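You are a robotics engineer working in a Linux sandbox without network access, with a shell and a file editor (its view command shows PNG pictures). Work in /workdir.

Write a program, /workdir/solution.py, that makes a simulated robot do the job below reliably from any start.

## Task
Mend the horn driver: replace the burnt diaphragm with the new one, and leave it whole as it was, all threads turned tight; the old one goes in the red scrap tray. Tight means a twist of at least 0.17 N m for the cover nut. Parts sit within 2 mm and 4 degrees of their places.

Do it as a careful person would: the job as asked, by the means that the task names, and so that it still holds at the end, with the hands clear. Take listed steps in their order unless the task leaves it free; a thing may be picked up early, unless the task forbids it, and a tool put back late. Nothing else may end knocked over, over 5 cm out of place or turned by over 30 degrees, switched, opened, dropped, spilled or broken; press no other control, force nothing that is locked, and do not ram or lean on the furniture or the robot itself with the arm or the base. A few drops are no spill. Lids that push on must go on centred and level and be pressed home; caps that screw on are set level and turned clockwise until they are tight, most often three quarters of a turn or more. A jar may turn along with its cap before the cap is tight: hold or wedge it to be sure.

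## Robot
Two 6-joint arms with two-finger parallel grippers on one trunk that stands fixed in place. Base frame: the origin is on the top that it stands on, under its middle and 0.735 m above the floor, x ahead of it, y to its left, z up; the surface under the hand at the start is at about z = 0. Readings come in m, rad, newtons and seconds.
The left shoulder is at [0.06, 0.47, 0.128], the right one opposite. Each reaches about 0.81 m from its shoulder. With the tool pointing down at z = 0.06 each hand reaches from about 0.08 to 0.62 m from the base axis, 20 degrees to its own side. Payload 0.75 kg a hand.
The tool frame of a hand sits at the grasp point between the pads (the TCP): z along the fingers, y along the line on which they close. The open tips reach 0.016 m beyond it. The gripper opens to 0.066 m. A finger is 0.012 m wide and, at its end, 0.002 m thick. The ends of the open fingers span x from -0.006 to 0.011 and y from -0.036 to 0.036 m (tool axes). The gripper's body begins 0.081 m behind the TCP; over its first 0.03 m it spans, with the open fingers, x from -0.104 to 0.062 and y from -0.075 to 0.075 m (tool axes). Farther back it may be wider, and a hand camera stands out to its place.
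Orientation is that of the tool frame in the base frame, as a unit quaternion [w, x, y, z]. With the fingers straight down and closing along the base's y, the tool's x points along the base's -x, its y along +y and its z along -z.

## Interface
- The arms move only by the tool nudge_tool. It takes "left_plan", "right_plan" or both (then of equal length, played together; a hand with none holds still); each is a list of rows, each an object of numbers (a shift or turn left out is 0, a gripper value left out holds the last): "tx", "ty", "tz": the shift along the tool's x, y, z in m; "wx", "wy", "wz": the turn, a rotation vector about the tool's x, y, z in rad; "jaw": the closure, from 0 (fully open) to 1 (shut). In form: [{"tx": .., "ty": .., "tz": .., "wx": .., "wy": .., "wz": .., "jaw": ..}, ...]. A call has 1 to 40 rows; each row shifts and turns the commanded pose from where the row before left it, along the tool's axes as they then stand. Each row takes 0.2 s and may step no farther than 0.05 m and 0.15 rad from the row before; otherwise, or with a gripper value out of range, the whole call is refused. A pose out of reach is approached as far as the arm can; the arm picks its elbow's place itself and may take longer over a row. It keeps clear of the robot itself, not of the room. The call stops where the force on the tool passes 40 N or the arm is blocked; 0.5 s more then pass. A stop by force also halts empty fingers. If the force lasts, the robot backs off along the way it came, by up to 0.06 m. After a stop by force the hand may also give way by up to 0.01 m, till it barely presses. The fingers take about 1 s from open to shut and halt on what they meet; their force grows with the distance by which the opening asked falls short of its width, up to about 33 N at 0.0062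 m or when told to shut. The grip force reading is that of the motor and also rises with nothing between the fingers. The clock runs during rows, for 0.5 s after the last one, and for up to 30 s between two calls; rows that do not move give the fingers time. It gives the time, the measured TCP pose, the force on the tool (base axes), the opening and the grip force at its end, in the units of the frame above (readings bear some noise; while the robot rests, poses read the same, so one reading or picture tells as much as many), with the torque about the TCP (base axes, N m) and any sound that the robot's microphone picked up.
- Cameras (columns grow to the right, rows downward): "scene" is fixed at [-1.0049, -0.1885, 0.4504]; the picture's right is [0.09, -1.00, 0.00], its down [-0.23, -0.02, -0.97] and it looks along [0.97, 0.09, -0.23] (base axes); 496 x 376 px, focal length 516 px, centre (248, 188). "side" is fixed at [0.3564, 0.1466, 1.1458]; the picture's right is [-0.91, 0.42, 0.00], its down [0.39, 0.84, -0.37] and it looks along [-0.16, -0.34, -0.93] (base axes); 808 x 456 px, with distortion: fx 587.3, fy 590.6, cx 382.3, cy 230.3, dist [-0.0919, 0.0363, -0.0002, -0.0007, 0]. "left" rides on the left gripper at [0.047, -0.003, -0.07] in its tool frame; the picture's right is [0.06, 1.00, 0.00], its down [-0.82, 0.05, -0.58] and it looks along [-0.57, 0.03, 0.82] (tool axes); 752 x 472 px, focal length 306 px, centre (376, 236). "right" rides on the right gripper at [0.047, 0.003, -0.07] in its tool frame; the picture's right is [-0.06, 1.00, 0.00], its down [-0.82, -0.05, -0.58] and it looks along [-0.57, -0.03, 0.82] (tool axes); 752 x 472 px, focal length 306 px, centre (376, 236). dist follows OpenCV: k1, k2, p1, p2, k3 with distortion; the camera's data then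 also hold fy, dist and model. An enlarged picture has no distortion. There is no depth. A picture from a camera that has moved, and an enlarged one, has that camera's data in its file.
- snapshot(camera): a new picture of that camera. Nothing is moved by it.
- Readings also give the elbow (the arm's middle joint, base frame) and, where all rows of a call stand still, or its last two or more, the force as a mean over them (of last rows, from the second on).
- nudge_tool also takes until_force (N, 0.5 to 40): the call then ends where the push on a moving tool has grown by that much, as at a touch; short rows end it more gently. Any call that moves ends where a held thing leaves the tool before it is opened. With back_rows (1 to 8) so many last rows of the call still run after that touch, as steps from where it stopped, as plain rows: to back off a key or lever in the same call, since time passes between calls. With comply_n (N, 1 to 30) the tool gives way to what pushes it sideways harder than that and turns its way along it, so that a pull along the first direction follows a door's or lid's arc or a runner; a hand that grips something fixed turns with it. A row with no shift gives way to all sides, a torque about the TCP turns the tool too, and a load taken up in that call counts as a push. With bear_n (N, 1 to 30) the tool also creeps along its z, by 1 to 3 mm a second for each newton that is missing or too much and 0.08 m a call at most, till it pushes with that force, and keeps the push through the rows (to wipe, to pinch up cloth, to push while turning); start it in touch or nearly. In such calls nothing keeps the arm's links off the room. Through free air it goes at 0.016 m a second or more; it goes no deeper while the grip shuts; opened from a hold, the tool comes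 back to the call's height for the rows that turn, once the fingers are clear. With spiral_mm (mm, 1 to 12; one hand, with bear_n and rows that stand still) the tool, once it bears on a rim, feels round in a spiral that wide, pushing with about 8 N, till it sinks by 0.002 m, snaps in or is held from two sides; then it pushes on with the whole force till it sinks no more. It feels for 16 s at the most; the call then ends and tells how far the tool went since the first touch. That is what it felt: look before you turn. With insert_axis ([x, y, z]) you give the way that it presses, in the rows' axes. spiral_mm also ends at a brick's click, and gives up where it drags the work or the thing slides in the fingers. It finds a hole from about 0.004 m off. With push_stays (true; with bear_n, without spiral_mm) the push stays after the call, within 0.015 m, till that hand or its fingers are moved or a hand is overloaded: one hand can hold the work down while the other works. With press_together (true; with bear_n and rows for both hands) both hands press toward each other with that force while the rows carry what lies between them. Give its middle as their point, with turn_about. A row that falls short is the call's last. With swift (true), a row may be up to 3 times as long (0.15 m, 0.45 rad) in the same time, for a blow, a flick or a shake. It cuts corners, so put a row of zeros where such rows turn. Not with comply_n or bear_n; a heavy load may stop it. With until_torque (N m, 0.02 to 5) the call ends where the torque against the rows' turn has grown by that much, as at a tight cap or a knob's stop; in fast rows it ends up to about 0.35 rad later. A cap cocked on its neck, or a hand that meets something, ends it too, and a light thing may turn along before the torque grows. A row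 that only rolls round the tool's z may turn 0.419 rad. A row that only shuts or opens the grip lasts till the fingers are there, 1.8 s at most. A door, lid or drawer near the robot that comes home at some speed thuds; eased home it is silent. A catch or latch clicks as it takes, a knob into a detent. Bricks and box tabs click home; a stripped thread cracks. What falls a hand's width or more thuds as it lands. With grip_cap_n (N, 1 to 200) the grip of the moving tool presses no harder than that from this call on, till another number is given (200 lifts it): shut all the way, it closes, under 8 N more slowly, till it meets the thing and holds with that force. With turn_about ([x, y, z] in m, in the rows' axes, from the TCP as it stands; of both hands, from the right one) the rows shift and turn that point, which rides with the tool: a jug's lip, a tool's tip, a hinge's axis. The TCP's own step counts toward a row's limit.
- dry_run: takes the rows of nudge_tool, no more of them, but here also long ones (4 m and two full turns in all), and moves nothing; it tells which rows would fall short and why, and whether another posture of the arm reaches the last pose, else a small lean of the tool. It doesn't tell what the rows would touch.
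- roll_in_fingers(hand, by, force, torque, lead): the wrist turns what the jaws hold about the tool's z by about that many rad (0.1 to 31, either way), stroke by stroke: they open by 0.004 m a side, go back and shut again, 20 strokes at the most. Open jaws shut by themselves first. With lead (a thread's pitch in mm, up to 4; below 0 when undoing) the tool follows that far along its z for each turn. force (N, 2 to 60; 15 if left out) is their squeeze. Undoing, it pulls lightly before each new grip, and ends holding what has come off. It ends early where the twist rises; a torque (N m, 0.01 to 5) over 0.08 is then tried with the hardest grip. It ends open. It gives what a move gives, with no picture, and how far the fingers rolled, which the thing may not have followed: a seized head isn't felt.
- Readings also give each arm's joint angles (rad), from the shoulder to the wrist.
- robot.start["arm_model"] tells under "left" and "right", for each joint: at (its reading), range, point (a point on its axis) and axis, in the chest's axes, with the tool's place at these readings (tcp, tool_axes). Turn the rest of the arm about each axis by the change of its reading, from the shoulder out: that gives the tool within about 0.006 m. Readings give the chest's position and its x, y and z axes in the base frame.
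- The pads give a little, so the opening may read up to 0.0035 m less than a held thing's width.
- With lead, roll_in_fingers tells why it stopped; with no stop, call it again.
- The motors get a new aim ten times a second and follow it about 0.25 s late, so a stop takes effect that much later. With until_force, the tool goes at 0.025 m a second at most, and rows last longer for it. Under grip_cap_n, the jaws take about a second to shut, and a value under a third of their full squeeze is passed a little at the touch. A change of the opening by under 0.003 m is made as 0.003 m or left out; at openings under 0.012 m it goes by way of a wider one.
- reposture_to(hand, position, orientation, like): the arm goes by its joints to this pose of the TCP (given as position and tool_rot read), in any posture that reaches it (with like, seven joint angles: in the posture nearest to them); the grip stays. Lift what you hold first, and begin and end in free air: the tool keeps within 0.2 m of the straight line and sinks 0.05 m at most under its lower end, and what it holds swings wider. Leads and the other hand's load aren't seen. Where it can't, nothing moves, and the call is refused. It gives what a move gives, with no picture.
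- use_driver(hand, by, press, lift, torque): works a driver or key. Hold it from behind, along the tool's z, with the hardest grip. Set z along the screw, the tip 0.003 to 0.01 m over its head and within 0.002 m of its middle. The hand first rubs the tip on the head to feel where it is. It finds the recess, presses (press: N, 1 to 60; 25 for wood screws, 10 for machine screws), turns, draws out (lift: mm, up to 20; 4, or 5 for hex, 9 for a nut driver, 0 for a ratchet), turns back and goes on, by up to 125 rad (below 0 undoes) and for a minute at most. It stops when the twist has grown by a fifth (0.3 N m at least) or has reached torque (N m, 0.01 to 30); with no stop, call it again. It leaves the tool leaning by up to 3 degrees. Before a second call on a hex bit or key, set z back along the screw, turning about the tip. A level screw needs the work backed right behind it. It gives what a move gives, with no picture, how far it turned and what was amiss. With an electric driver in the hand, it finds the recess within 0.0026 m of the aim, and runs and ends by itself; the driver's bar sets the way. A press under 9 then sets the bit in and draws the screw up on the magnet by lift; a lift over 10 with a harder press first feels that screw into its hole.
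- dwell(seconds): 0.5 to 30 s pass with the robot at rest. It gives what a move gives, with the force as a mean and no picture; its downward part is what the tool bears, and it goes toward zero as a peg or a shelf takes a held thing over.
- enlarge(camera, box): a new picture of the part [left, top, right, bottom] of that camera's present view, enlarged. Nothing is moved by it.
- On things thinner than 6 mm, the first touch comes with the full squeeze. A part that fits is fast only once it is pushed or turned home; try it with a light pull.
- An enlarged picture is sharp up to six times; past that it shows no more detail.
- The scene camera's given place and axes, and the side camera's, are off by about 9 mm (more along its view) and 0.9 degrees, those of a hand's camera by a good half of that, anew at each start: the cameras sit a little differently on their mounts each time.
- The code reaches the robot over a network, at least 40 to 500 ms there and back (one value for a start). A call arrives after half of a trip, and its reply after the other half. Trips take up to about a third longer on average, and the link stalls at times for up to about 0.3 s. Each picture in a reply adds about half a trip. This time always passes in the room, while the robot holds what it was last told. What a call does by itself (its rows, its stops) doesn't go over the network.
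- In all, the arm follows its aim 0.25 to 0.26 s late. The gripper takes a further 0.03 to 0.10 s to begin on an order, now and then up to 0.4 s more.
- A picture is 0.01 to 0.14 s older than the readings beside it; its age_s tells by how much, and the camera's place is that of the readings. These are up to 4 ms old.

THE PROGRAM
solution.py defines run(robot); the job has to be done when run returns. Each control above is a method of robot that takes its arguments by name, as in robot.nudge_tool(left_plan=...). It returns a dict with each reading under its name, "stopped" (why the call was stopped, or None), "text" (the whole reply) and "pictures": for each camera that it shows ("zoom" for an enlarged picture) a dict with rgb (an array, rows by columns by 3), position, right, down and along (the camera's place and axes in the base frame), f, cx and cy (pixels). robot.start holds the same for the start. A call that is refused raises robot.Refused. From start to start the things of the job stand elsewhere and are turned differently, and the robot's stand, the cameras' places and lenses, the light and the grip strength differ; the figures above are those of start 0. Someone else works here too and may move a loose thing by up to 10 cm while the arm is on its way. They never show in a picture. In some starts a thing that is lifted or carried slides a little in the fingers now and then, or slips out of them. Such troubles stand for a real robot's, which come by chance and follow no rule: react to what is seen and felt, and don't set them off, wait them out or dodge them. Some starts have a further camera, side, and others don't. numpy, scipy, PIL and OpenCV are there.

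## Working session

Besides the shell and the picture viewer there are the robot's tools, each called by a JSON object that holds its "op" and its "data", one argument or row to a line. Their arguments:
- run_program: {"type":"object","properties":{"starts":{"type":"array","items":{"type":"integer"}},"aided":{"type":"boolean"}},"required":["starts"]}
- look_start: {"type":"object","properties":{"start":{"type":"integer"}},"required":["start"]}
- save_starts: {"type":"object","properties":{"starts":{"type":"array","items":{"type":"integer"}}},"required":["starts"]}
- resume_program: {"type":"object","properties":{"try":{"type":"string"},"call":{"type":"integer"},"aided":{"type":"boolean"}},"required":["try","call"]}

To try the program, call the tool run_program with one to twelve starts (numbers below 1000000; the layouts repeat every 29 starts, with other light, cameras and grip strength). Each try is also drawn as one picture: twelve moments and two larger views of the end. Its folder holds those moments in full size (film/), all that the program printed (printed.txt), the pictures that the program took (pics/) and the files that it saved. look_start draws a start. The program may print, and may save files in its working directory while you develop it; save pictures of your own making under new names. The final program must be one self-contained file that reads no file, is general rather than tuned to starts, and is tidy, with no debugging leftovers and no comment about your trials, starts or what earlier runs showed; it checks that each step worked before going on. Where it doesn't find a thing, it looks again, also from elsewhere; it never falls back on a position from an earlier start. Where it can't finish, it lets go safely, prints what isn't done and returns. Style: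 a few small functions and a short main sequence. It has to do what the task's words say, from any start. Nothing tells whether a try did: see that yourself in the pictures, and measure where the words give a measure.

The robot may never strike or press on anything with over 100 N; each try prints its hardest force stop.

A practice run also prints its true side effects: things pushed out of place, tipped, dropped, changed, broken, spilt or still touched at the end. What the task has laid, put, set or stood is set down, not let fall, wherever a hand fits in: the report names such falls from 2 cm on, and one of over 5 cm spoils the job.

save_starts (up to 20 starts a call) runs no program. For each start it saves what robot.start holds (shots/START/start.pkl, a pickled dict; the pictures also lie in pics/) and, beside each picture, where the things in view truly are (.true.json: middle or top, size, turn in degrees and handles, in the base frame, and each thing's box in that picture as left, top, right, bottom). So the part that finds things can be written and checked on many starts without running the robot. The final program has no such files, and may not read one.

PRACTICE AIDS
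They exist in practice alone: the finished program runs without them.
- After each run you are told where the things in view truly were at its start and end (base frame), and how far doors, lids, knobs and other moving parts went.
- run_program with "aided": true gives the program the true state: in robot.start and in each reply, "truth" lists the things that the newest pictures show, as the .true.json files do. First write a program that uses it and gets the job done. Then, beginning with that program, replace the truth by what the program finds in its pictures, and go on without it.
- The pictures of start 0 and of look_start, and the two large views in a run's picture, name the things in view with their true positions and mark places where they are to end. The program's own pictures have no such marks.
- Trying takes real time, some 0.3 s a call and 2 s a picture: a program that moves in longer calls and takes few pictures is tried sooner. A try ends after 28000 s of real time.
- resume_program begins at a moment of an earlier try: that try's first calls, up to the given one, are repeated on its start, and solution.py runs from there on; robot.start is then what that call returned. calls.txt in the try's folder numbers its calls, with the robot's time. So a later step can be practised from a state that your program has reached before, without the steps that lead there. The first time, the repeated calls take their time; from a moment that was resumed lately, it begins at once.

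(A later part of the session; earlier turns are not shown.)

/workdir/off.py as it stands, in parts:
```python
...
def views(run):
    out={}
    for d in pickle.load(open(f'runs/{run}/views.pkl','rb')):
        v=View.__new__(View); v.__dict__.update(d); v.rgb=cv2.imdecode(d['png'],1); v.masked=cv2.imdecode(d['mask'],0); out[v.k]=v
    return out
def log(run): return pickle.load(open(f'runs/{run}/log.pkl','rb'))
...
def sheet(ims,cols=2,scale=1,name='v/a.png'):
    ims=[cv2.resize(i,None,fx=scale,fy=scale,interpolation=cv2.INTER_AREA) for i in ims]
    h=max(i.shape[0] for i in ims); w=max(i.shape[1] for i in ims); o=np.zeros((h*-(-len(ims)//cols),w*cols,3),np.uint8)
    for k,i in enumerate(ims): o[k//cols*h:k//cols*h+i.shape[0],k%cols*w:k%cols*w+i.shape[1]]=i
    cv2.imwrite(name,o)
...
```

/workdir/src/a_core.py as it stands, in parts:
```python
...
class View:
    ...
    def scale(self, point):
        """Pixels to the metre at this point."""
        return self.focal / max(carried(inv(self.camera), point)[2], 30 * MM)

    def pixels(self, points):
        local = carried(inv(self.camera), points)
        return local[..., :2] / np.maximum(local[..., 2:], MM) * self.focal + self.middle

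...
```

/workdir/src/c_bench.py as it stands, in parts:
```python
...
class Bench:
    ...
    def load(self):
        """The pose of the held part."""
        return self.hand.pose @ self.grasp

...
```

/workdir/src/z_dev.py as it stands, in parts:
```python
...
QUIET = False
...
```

```bash
cd /workdir && cat src/z_dev.py src/t8.py src/t10.py off.py; cat /tmp/gs.py /tmp/gv.py; ls runs | tail -40; df -h . | tail -1; nproc; free -g
```

```text
# ---- development only
import pickle, time, sys, traceback
np.set_printoptions(precision=2, suppress=True, linewidth=170)
class Spy:
    def __init__(s, robot):
        s.robot, s.start, s.Refused, s.log, s.base, s.views, s.fits = robot, robot.start, robot.Refused, [('start', {}, robot.start)], 0, [], []
    def __getattr__(s, name):
        def call(**kw):
            r = getattr(s.robot, name)(**kw); s.log.append((name, kw, {k: v for k, v in r.items() if k != 'pictures'}))
            if name == 'nudge_tool' and (r['stopped'] or extra(r)): print('  !', s.n, r['stopped'], extra(r), r['right_ft_force'], r['right_finger_gap'])
            return r
        return call
    @property
    def n(s): return s.base + len(s.log) - 1
    def save(s):
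        pickle.dump([(a, b, {k: v for k, v in r.items() if k != 'pictures'}) for a, b, r in s.log], open('log.pkl', 'wb'))
        s.pack(0); pickle.dump(s.views, open('views.pkl', 'wb'))
    def pack(s, keep):
        for i, v in enumerate(s.views[:len(s.views) - keep]):
            if isinstance(v, dict): continue
            d = {k: x for k, x in v.__dict__.items() if k not in ('slopes', 'grain', 'rgb', 'masked')}
            d['png'] = cv2.imencode('.png', v.rgb)[1]; d['mask'] = cv2.imencode('.png', v.masked)[1]; s.views[i] = d
_look = Hand.look
def _spy_look(self, *a, **k):
    v = _look(self, *a, **k); r = self.robot
    v.k, v.truth, v.gap, v.mount, v.camera0, v.fits = r.n, r.log[-1][2].get('truth'), self.gap, self.mount, v.camera, []; r.views.append(v); r.pack(2); return v
Hand.look = _spy_look
def mname(m):
    for n in ('COVER', 'NUT', 'DIAPHRAGM', 'TRAY', 'DRIVER'):
        if m.edges.shape == globals()[n].edges.shape and np.allclose(m.edges, globals()[n].edges): return n
    return 'BODY' if m.edges.shape == BODY.edges.shape else 'other'
QUIET = False
_locate = View.locate
def _spy_locate(self, model, guess, flat, *a, **k):
    m, f = _locate(self, model, guess, flat, *a, **k); who = sys._getframe(1).f_code.co_name
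    if hasattr(self, 'fits'): self.fits.append((mname(model), inv(self.camera) @ f, m, who))
    if not QUIET and (who != 'sight_driver' or m < 0.65): print('   ', getattr(self, 'k', ''), who, mname(model), flat, round(m, 2), fmt(step_between(guess, f)), 'at', f[:3, 3]*1e3)
    return m, f
View.locate = _spy_locate
def fmt(step): return f"{step[:3]*1e3} mm {step[3:]/DEG} deg"
def state(hand, tag='', ref=None):
    r = hand.reply
    print(hand.robot.n, tag, 't', r['time_s'], fmt(step_between(ref, hand.pose)) if ref is not None else hand.pose[:3,3]*1e3, 'yaw', round(yaw_of(hand.pose)/DEG), 'F', r['right_ft_force'], 'gap', r['right_finger_gap'], 'err', fmt(hand.error))
def extra(r): return [l for l in r['text'].split('\n') if not l.startswith(("left", "right", "chest", "time_s", "stops so far", "stopped in"))] or ''
def truth(robot, name):
    for n, kw, r in robot.log[::-1]:
        if r.get('truth'): return [(t.get('centre'), t['yaw'], t.get('tilt'), t.get('foot_top_z')) for t in r['truth'] if t['name'] == name]
def trace(owner, name):
    get, put = (owner.get, owner.__setitem__) if isinstance(owner, dict) else (partial(getattr, owner), partial(setattr, owner))
    f = get(name)
    def g(*a, **k):
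        hand = a[0] if isinstance(a[0], Hand) else a[0].hand
        try: out = f(*a, **k)
        except Exception as e:
            state(hand, f'{name} RAISED {e!r}'); raise
        state(hand, name + ' ' + ' '.join(x.name for x in a if isinstance(x, Part)) + ('' if out is None or isinstance(out, (np.ndarray, View)) else f' -> {round(out*1e3, 2) if isinstance(out, float) else out}')); return out
    put(name, g)
def keep(bench, tag):
    hand = bench.hand; robot = hand.robot; print('CHECKPOINT', tag, robot.n)
    data = lambda o: {k: v for k, v in o.__dict__.items() if isinstance(v, (np.ndarray, dict, float, int, tuple, type(None)))}
    start = {k: v for k, v in robot.start.items()}
    h = data(hand); h['reply'] = {k: v for k, v in hand.reply.items() if k != 'pictures'}
    pickle.dump(dict(hand=h, start=start, n=robot.n, bench=data(bench), parts={p.name: {k: v for k, v in data(p).items() if k not in ('model', 'paint', 'period', 'width', 'grip')} for p in [bench.driver] + bench.parts}), open(f'ck_{tag}.pkl', 'wb'))
def restore(robot, run, tag):
    s = pickle.load(open(f'/workdir/runs/{run}/ck_{tag}.pkl', 'rb'))
    robot.start, robot.base = s['start'], s['n']
    hand = Hand(robot); hand.__dict__.update(s['hand']); bench = Bench(hand); bench.__dict__.update(s['bench'])
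    for p in [bench.driver] + bench.parts: p.__dict__.update(s['parts'][p.name])
    bench.new.seat = bench.old.seat
    return bench
def run(robot):
    spy = Spy(robot); out = sys.stdout; sys.stdout = open('trace.txt', 'w')
    try: main(spy)
    except Exception: traceback.print_exc(file=sys.stdout)
    finally:
        spy.save(); sys.stdout.close(); sys.stdout = out
        L = open('trace.txt').read().split('\n')
        print('\n'.join([l[:150] for l in L if 'RAISED' in l or l.startswith(('  !', 'the '))][:8] + [l[:150] for l in L if l.startswith('=====')][-1:] + L[-2:]))
RESUME = None
def main(robot):
    for n in ('find_driver', 'square_up', 'find', 'travel'): trace(Bench, n)
    for n in ('reach_for', 'grip', 'set_down', 'lower_onto', 'install', 'gauge', 'unscrew', 'tighten', 'release', 'recover'): trace(globals(), n)
    bench = restore(robot, RESUME[0], RESUME[1]) if RESUME else Bench(Hand(robot))
    try:
        for k, (name, step) in enumerate(steps(bench)):
            if RESUME and k <= RESUME[1]: continue
            print('=====', k, name, 'real', round(time.time() - T0), 'cpu', round(time.process_time())); step(); keep(bench, k)
    except Exception: traceback.print_exc(file=sys.stdout); withdraw(bench); print('FAILED', name); return
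    withdraw(bench); print('ALL DONE')
T0 = time.time()
import random
def true_of(hand, part):
    name = {'cover': 'back cover', 'first nut': 'cover nut', 'second nut': 'cover nut'}.get(part.name, part.name)
    T = hand.robot.snapshot(camera='right').get('truth') or []
    return [(t['centre'], t['yaw'], t['tilt'], t['foot_top_z']) for t in T if t['name'] == name]
def drop(bench, part, tilted):
    hand = bench.hand; d = bench.driver.place[:3, 3]
    spot = bench.free_spot(part, yaw_of(hand.pose)) if bench.over_driver(hand.pose) else np.r_[hand.pose[:2, 3], 0]
    share = random.choice([1, 1, random.random(), random.random() * 0.4]) if not tilted else 1
    p = d + share * (spot - d); p[2] = random.uniform(0.115, 0.13) if share < 1 else random.uniform(0.06, 0.13)
    yaw = yaw_of(hand.pose)
    if tilted:
        yaw = bearing(p[:2] - hand.shoulder) + random.choice([-1, 1]) * np.pi / 2; p[2] = 0.16
        hand.travel(hand_down(p, yaw), 0.16); lean = random.choice([-1, 1]) * random.uniform(55, 80) * DEG
        goal = hand.pose @ pose(turn=(0, lean, 0)); hand.go(goal); state(hand, f'tilted {lean/DEG:.0f}', goal); print(hand.reply['right_joint angles'])
        hand.jaws(OPEN); bench.held = None; hand.go(hand_down(p, yaw))
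    else:
        s = random.choice([-1, 1]); start = hand_down(p, yaw) @ pose((-s * 0.04, 0, 0))
        hand.travel(start, max(CARRY, p[2]))
        hand.play([{'tx': s * 0.02}, {'tx': s * 0.045}, {'tx': s * 0.04, 'jaw': 0}, {'tx': s * 0.005}, {}, {}]); bench.held = None
    hand.toward(raised(hand.pose, 0.18 - hand.pose[2, 3])); hand.robot.dwell(seconds=2)
    return p, share
def where(bench, part, known):
    hand = bench.hand
    for attempt in range(7):
        cand = [t for t in true_of(hand, part) if all(norm(np.array(t[0]) - k) > 0.006 for k in known)]
        if cand: return cand[0]
        yaw = attempt * 60 * DEG; goal = hand_down((0.15, -0.2, HIGH), yaw)
        if bench.reachable(goal): hand.travel(goal, HIGH)
def main(robot):
    global QUIET; QUIET = True
    random.seed(int(abs(robot.start['right_position'][0] * 1e4 + robot.start['right_position'][1] * 1e7)))
    bench = Bench(Hand(robot)); hand = bench.hand; bench.survey(); keep(bench, 0); n = 0
    for part, count in ((bench.nuts[0], 4), (bench.nuts[1], 4), (bench.cover, 5), (bench.old, 3), (bench.new, 4)):
        try:
            known = []
            for i in range(count):
                fetch(bench, part)
                if part in bench.nuts and not known:
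                    other = bench.nuts[1 - bench.nuts.index(part)]
                    known = [np.array(OTHER) if part is bench.nuts[1] else min((np.array(t[0]) for t in true_of(hand, part)), key=lambda c: norm(c[:2] - other.place[:2, 3]))]
                if i == 0 and random.random() < 0.6: park(bench); fetch(bench, part)
                tilted = i == count - 1
                p, share = drop(bench, part, tilted); t = where(bench, part, known); n += 1
                print('DROP', n, robot.n, part.name, 'tilted' if tilted else 'flat', round(share, 2), p * 1e3, '->', t)
                if t is None: break
                if part is bench.nuts[0]: OTHER = t[0]
                part.place = yawed((t[0][0], t[0][1], t[3][0]), t[1] * DEG); keep(bench, n)
                plain = t[2] < 4
                for k, view in zip(range(1 if plain else 3), bench.viewpoints(part.place, 0.18, 0.07)): pass
                if not plain:
                    y = grip_yaw(bench, part); bench.travel(grip_pose(part, y, 55 * MM)); hand.look(); keep(bench, n); break
        except Exception:
            traceback.print_exc(file=sys.stdout); bench.held = None; hand.jaws(OPEN); hand.toward(raised(hand.pose, 0.2 - hand.pose[2, 3]))
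        if part is not bench.old and part is not bench.new and bench.over_driver(part.place) and part.place[2, 3] > 0.04: print('blocked'); 
    print('ALL DONE')
import sys,pickle,glob
src=''.join(open(f).read() for f in ['src/a_core.py','src/b_hand.py']+sorted(glob.glob('src/[c-s]_*.py'))+['src/z_dev.py'])
exec(src)
def views(run):
    out={}
    for d in pickle.load(open(f'runs/{run}/views.pkl','rb')):
        v=View.__new__(View); v.__dict__.update(d); v.rgb=cv2.imdecode(d['png'],1); v.masked=cv2.imdecode(d['mask'],0); out[v.k]=v
    return out
def log(run): return pickle.load(open(f'runs/{run}/log.pkl','rb'))
class Fake: pass
def bench_of(run,tag): return restore(Fake(),run,tag)
def draw(v,items=None,gamma=1,scale=1):
    im=(255*(v.rgb[...,::-1]/255.)**gamma).astype(np.uint8)
    if scale!=1: im=cv2.resize(im,None,fx=scale,fy=scale,interpolation=cv2.INTER_CUBIC)
    txt=''
    if items is None:
        items=[(globals()[n],v.camera@f) for n,f,m,w in v.fits if n!='other']; txt=' '.join(f'{n[:3]}{m:.2f}' for n,f,m,w in v.fits)
    for k,it in enumerate(items):
        u=v.outline(*it)[1] if isinstance(it,tuple) else v.pixels(it)
        for a in np.round((u+.5)*scale-.5).astype(int): cv2.circle(im,tuple(map(int,a)),1,[(0,255,0),(0,0,255),(255,255,0),(255,0,255),(0,255,255)][k%5],-1)
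    cv2.putText(im,f'{v.k} {txt}',(5,20),0,.7,(0,255,255),2)
    return im
def sheet(ims,cols=2,scale=1,name='v/a.png'):
    ims=[cv2.resize(i,None,fx=scale,fy=scale,interpolation=cv2.INTER_AREA) for i in ims]
    h=max(i.shape[0] for i in ims); w=max(i.shape[1] for i in ims); o=np.zeros((h*-(-len(ims)//cols),w*cols,3),np.uint8)
    for k,i in enumerate(ims): o[k//cols*h:k//cols*h+i.shape[0],k%cols*w:k%cols*w+i.shape[1]]=i
    cv2.imwrite(name,o)
def ground_pic(b,scale=3):
    g=b.ground(); im=cv2.applyColorMap((np.sqrt(g/0.4).clip(0,1)*255).astype(np.uint8),cv2.COLORMAP_JET)
    im=im[10:170,90:239]
    return cv2.resize(np.ascontiguousarray(im[::-1]),None,fx=scale,fy=scale,interpolation=cv2.INTER_NEAREST)
exec(open('off.py').read()); QUIET=True
cv2.setNumThreads(1)
for a in sys.argv[3:]: exec(a)
data=pickle.load(open('/tmp/dropdata.pkl','rb'))
sel=[d for d in data if sys.argv[1] in d['name']]
out=[]; tot=0
for d in sel[::int(sys.argv[2])]:
    t=d['t']; V=views(d['run']); b=bench_of(d['run'],d['n']); tr=np.array(t[0])
    parts=[p for p in b.parts if d['name'] in p.name]; part=min(parts,key=lambda p:norm(p.place[:2,3]-tr[:2]))
    part.place=yawed((0.5,0.5,0),0)
    for k in d['ks'][-3:]:
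        v=V[k]; px=v.pixels(tr)
        if not v.sample(v.masked,px[None])[0][0]: continue
        t0=time.process_time(); S=list(b.sightings(part,v,6)); dt=time.process_time()-t0; tot+=dt
        h=part.model.solids[:,4].max()
        def good(f):
            c=carried(f,(0,0,h/2)); return norm(c-tr)<0.022 and norm(v.pixels(c)-px)/v.scale(tr)<0.02 and abs(tilt(f)/DEG-t[2])<13
        g=max([m for m,f in S if good(f)],default=0); w,wf=max([(m,f) for m,f in S if not good(f)],key=itemgetter(0),default=(0,np.eye(4)))
        out.append((g,w,t[2]))
        if g<w+0.05 or g<0.55: print(d['run'][9:],k,'tilt',t[2],'z',t[3][0],'dist',round(norm(tr-v.camera[:3,3])*1e3),'good',round(g,2),'wrong',round(w,2),'tilt',round(tilt(wf)/DEG),'off',round(norm(carried(wf,(0,0,h/2))-tr)*1e3),round(dt,1),'s',flush=True)
out=np.array(out); print(len(out),'views; right',np.sum((out[:,0]>out[:,1])&(out[:,0]>0.48)),'wrong>0.6',np.sum((out[:,0]<out[:,1])&(out[:,1]>0.6)),'good pct',np.percentile(out[:,0],[10,25,50,75]),'wrong pct',np.percentile(out[:,1],[50,75,90,100]),'cpu/view',tot/len(out))
exec(open('off.py').read()); QUIET=True
data=pickle.load(open('/tmp/dropdata.pkl','rb')); ims=[]
for a in sys.argv[1:]:
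    st,k=a.split(':'); k=int(k); d=[d for d in data if d['run']=='022_start'+st and k in d['ks']][0]
    V=views(d['run']); b=bench_of(d['run'],d['n']); tr=np.array(d['t'][0]); v=V[k]
    part=min([p for p in b.parts if d['name'] in p.name],key=lambda p:norm(p.place[:2,3]-tr[:2])); part.place=yawed((0.5,0.5,0),0)
    t0=time.process_time(); c=b.candidates(part,v); t1=time.process_time()
    S=sorted(b.sightings(part,v,6),key=itemgetter(0),reverse=True)[:5]; print(a,d['t'],len(c),round(t1-t0,1),round(time.process_time()-t1,1),[(round(m,2),round(tilt(f)/DEG)) for m,f in S])
    im=draw(v,[(part.model,f) for m,f in S],gamma=0.8)
    for p in v.pixels(c[::3]).round().astype(int):
        if 0<=p[0]<752 and 0<=p[1]<472: im[p[1],p[0]]=(0,128,255)
    cv2.circle(im,tuple(map(int,v.pixels(tr))),30,(255,255,255),1); ims.append(im)
sheet(ims,2)
015_start7
016_start0
016_start26
016_start7
017_start0
017_start1
017_start18
017_start2
017_start26
017_start3
017_start4
017_start7
018_start4
019_start4
020_start31
020_start41
020_start52
020_start63
020_start74
020_start85
021_start107
021_start31
021_start41
021_start52
021_start63
021_start74
021_start85
021_start96
022_start11
022_start12
022_start13
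022_start14
022_start15
022_start16
022_start17
022_start19
022_start20
022_start21
022_start8
022_start9
/dev/vda        252G  6.5G   75G   8% /
2
               total        used        free      shared  buff/cache   available
Mem:               3           0           2           0           0           3
Swap:              0           0           0
```

```bash
cd /workdir && export OMP_NUM_THREADS=1 && cat > /tmp/crop.py <<'E'
exec(open('off.py').read()); QUIET=True
data=pickle.load(open('/tmp/dropdata.pkl','rb')); ims=[]; cache={}
for d in data:
    if d['t'][2]<4: continue
    if d['run'] not in cache: cache={d['run']:views(d['run'])}
    V=cache[d['run']]; v=V[d['ks'][-1]]; tr=np.array(d['t'][0]); c=v.pixels(tr); s=v.scale(tr)*(0.03 if 'nut' in d['name'] else 0.065)
    M=np.array([[85/s,0,85-c[0]*85/s],[0,85/s,85-c[1]*85/s]]); im=cv2.warpAffine(np.ascontiguousarray(v.rgb[...,::-1]),M,(170,170),flags=cv2.INTER_CUBIC)
    cv2.putText(im,f"{d['run'][9:]}/{v.k} {d['name'][:3]} {d['t'][2]:.0f}",(2,12),0,.45,(0,255,255),1); ims.append(im)
print(len(ims)); sheet(ims,8)
E
python3 /tmp/crop.py; python3 - <<'E'
import pickle
L=pickle.load(open('/workdir/runs/021_start31/log.pkl','rb'))
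for a,b,r in L:
    if a=='enlarge': print(b, r['text'][:600]); break
m=L[0][2]['arm_model']['right']
for k in m: print(k,m[k])
E
grep -h CHECKPOINT runs/021_start31/trace.txt runs/021_start41/trace.txt | tr '\n' ' '; ls runs/021_start31 runs/021_start31/pics | head -40
```

```text
{'camera': 'right', 'box': [203, 163, 538, 273]} 2.25 times; it has an f, cx and cy of its own
at [0.62675, -0.19635, 0.0, 1.37654, -0.00157, 1.97589, 0.6257]
range [[-3.05433, 3.05433], [-1.81514, 1.22173], [0.0, 0.0], [0.03491, 3.10669], [-3.05433, 3.05433], [-1.8326, 2.19911], [-3.05433, 3.05433]]
point [[0.06, -0.47, -0.048], [0.06, -0.47, 0.0], [0.06, -0.47, 0.0], [0.0599, -0.4701, 0.3059], [0.2097, -0.3616, 0.3821], [0.2846, -0.3074, 0.4201], [0.2834, -0.3084, 0.3154]]
axis [[0.0, 0.0, 1.0], [-0.5865, 0.8099, 0.0], [0.0, 0.0, 0.0], [-0.5865, 0.8099, 0.0], [0.7489, 0.5423, 0.3809], [-0.586, 0.8103, -0.0015], [-0.0107, -0.0096, -0.9999]]
slides [False, False, False, False, False, False, False]
tcp [0.2825, -0.3093, 0.2204]
tool_axes [[-1.0, 0.0004, 0.0099], [0.0003, 1.0, -0.0096], [-0.0099, -0.0096, -0.9999]]
CHECKPOINT 0 25 CHECKPOINT 1 95 CHECKPOINT 2 144 CHECKPOINT 3 168 CHECKPOINT 4 210 CHECKPOINT 5 258 CHECKPOINT 6 293 CHECKPOINT 7 470 CHECKPOINT 8 621 CHECKPOINT 0 28 CHECKPOINT 1 81 CHECKPOINT 2 135 CHECKPOINT 3 159 CHECKPOINT 4 186 CHECKPOINT 5 220 CHECKPOINT 6 277 CHECKPOINT 7 440 CHECKPOINT 8 586 runs/021_start31:
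calls.txt
ck_0.pkl
ck_1.pkl
ck_2.pkl
ck_3.pkl
ck_4.pkl
ck_5.pkl
ck_6.pkl
ck_7.pkl
ck_8.pkl
film
film.png
log.pkl
pics
printed.txt
solution.py
trace.txt
views.pkl

runs/021_start31/pics:
000_left.json
000_left.png
000_right.json
000_right.png
000_scene.json
000_scene.png
000_side.json
000_side.png
004_right.json
004_right.png
005_zoom.json
005_zoom.png
006_right.json
006_right.png
010_right.json
010_right.png
014_right.json
014_right.png
017_right.jsonTraceback (most recent call last):
  File "/tmp/crop.py", line 6, in <module>
    V=cache[d['run']]; v=V[d['ks'][-1]]; tr=np.array(d['t'][0]); c=v.pixels(tr); s=v.scale(tr)*(0.03 if 'nut' in d['name'] else 0.065)
                           ~~~~~~~^^^^
IndexError: list index out of range
```

View /workdir/v/a.png

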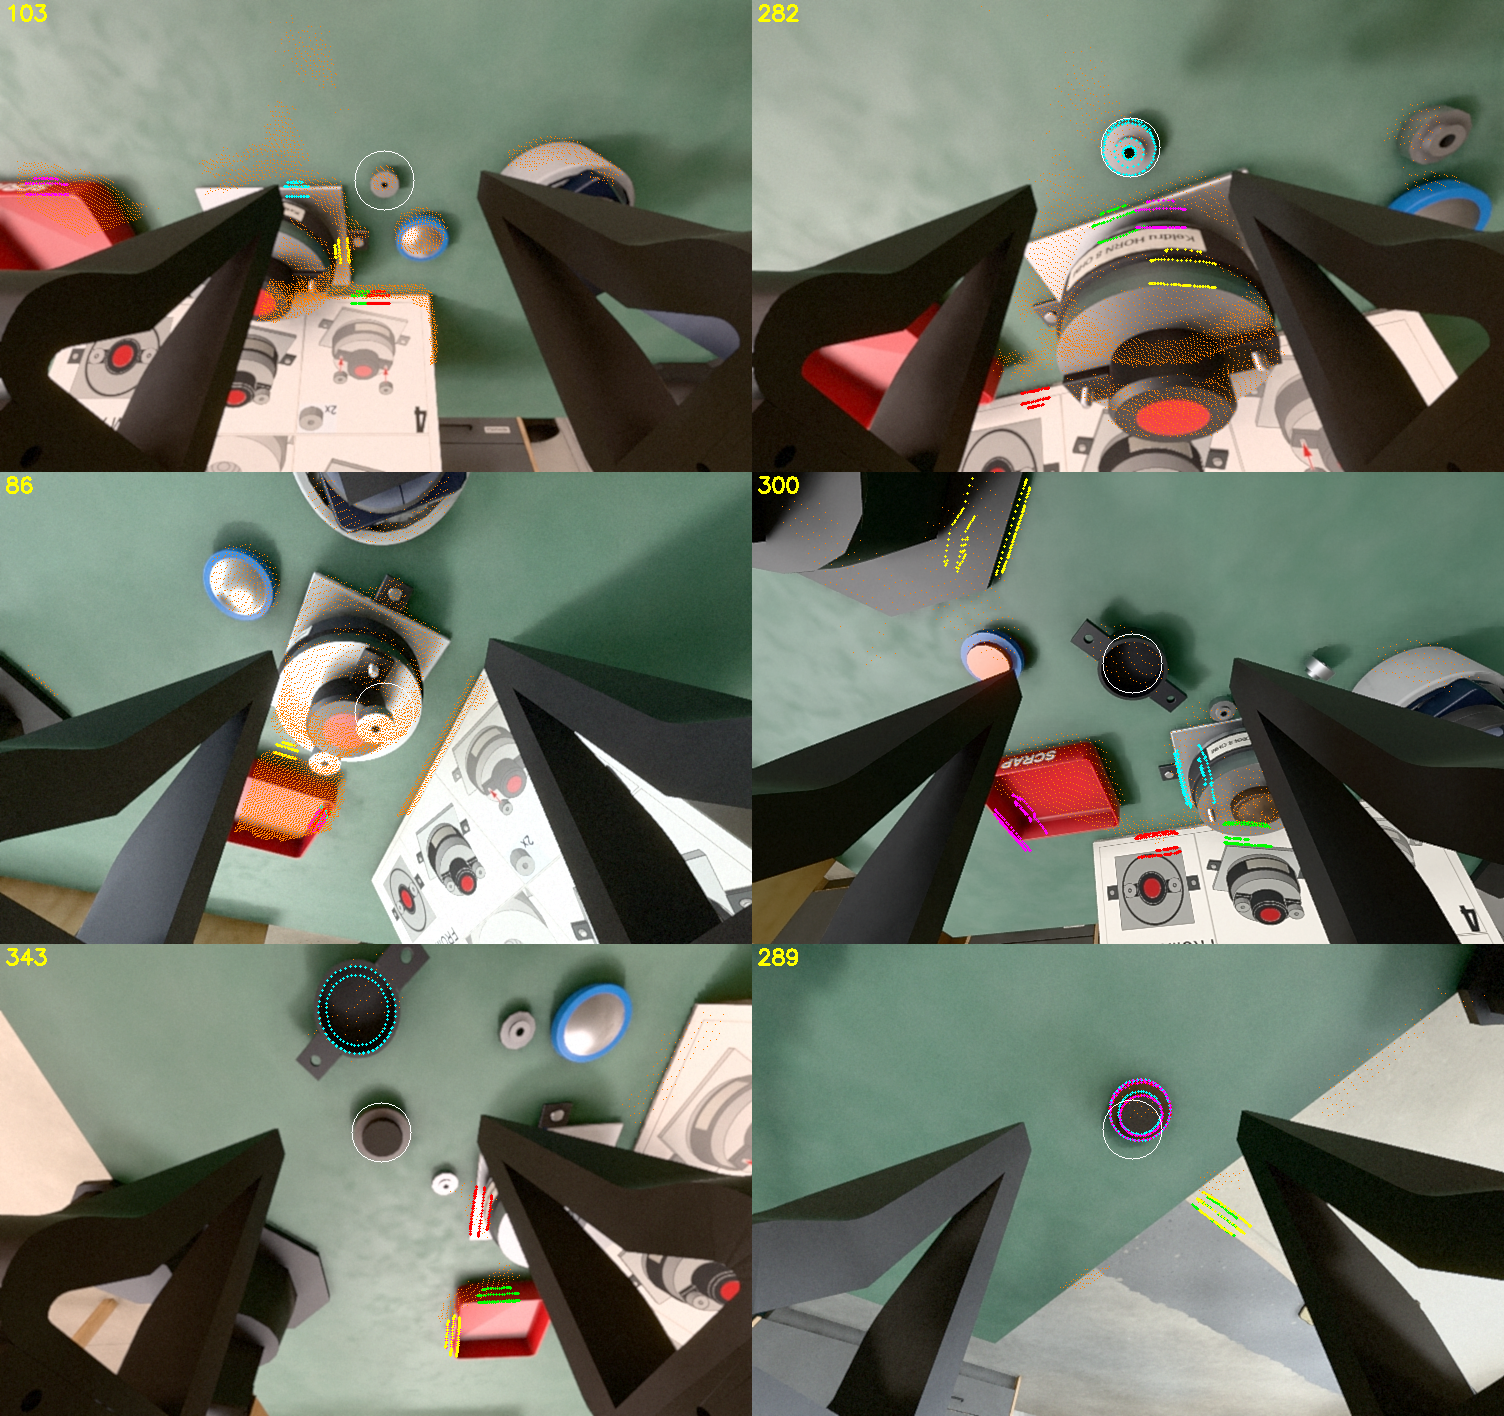

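```bash
cd /workdir && export OMP_NUM_THREADS=1 && sed -i "s/if d\['t'\]\[2\]<4: continue/if d['t'][2]<4 or not d['ks']: continue/" /tmp/crop.py && python3 /tmp/crop.py; python3 -c "
from PIL import Image; print(Image.open('runs/021_start31/pics/005_zoom.png').size)"; cat runs/021_start31/pics/005_zoom.json
```

```text
48
(752, 472)
{"position": [0.0827, -0.1924, 0.3778], "right": [0.062, 0.9975, -0.034], "down": [0.8089, -0.0303, 0.5872], "along": [0.5847, -0.0639, -0.8088], "f": 688.1, "cx": 388.3, "cy": 276.4, "age_s": 0.081}
```

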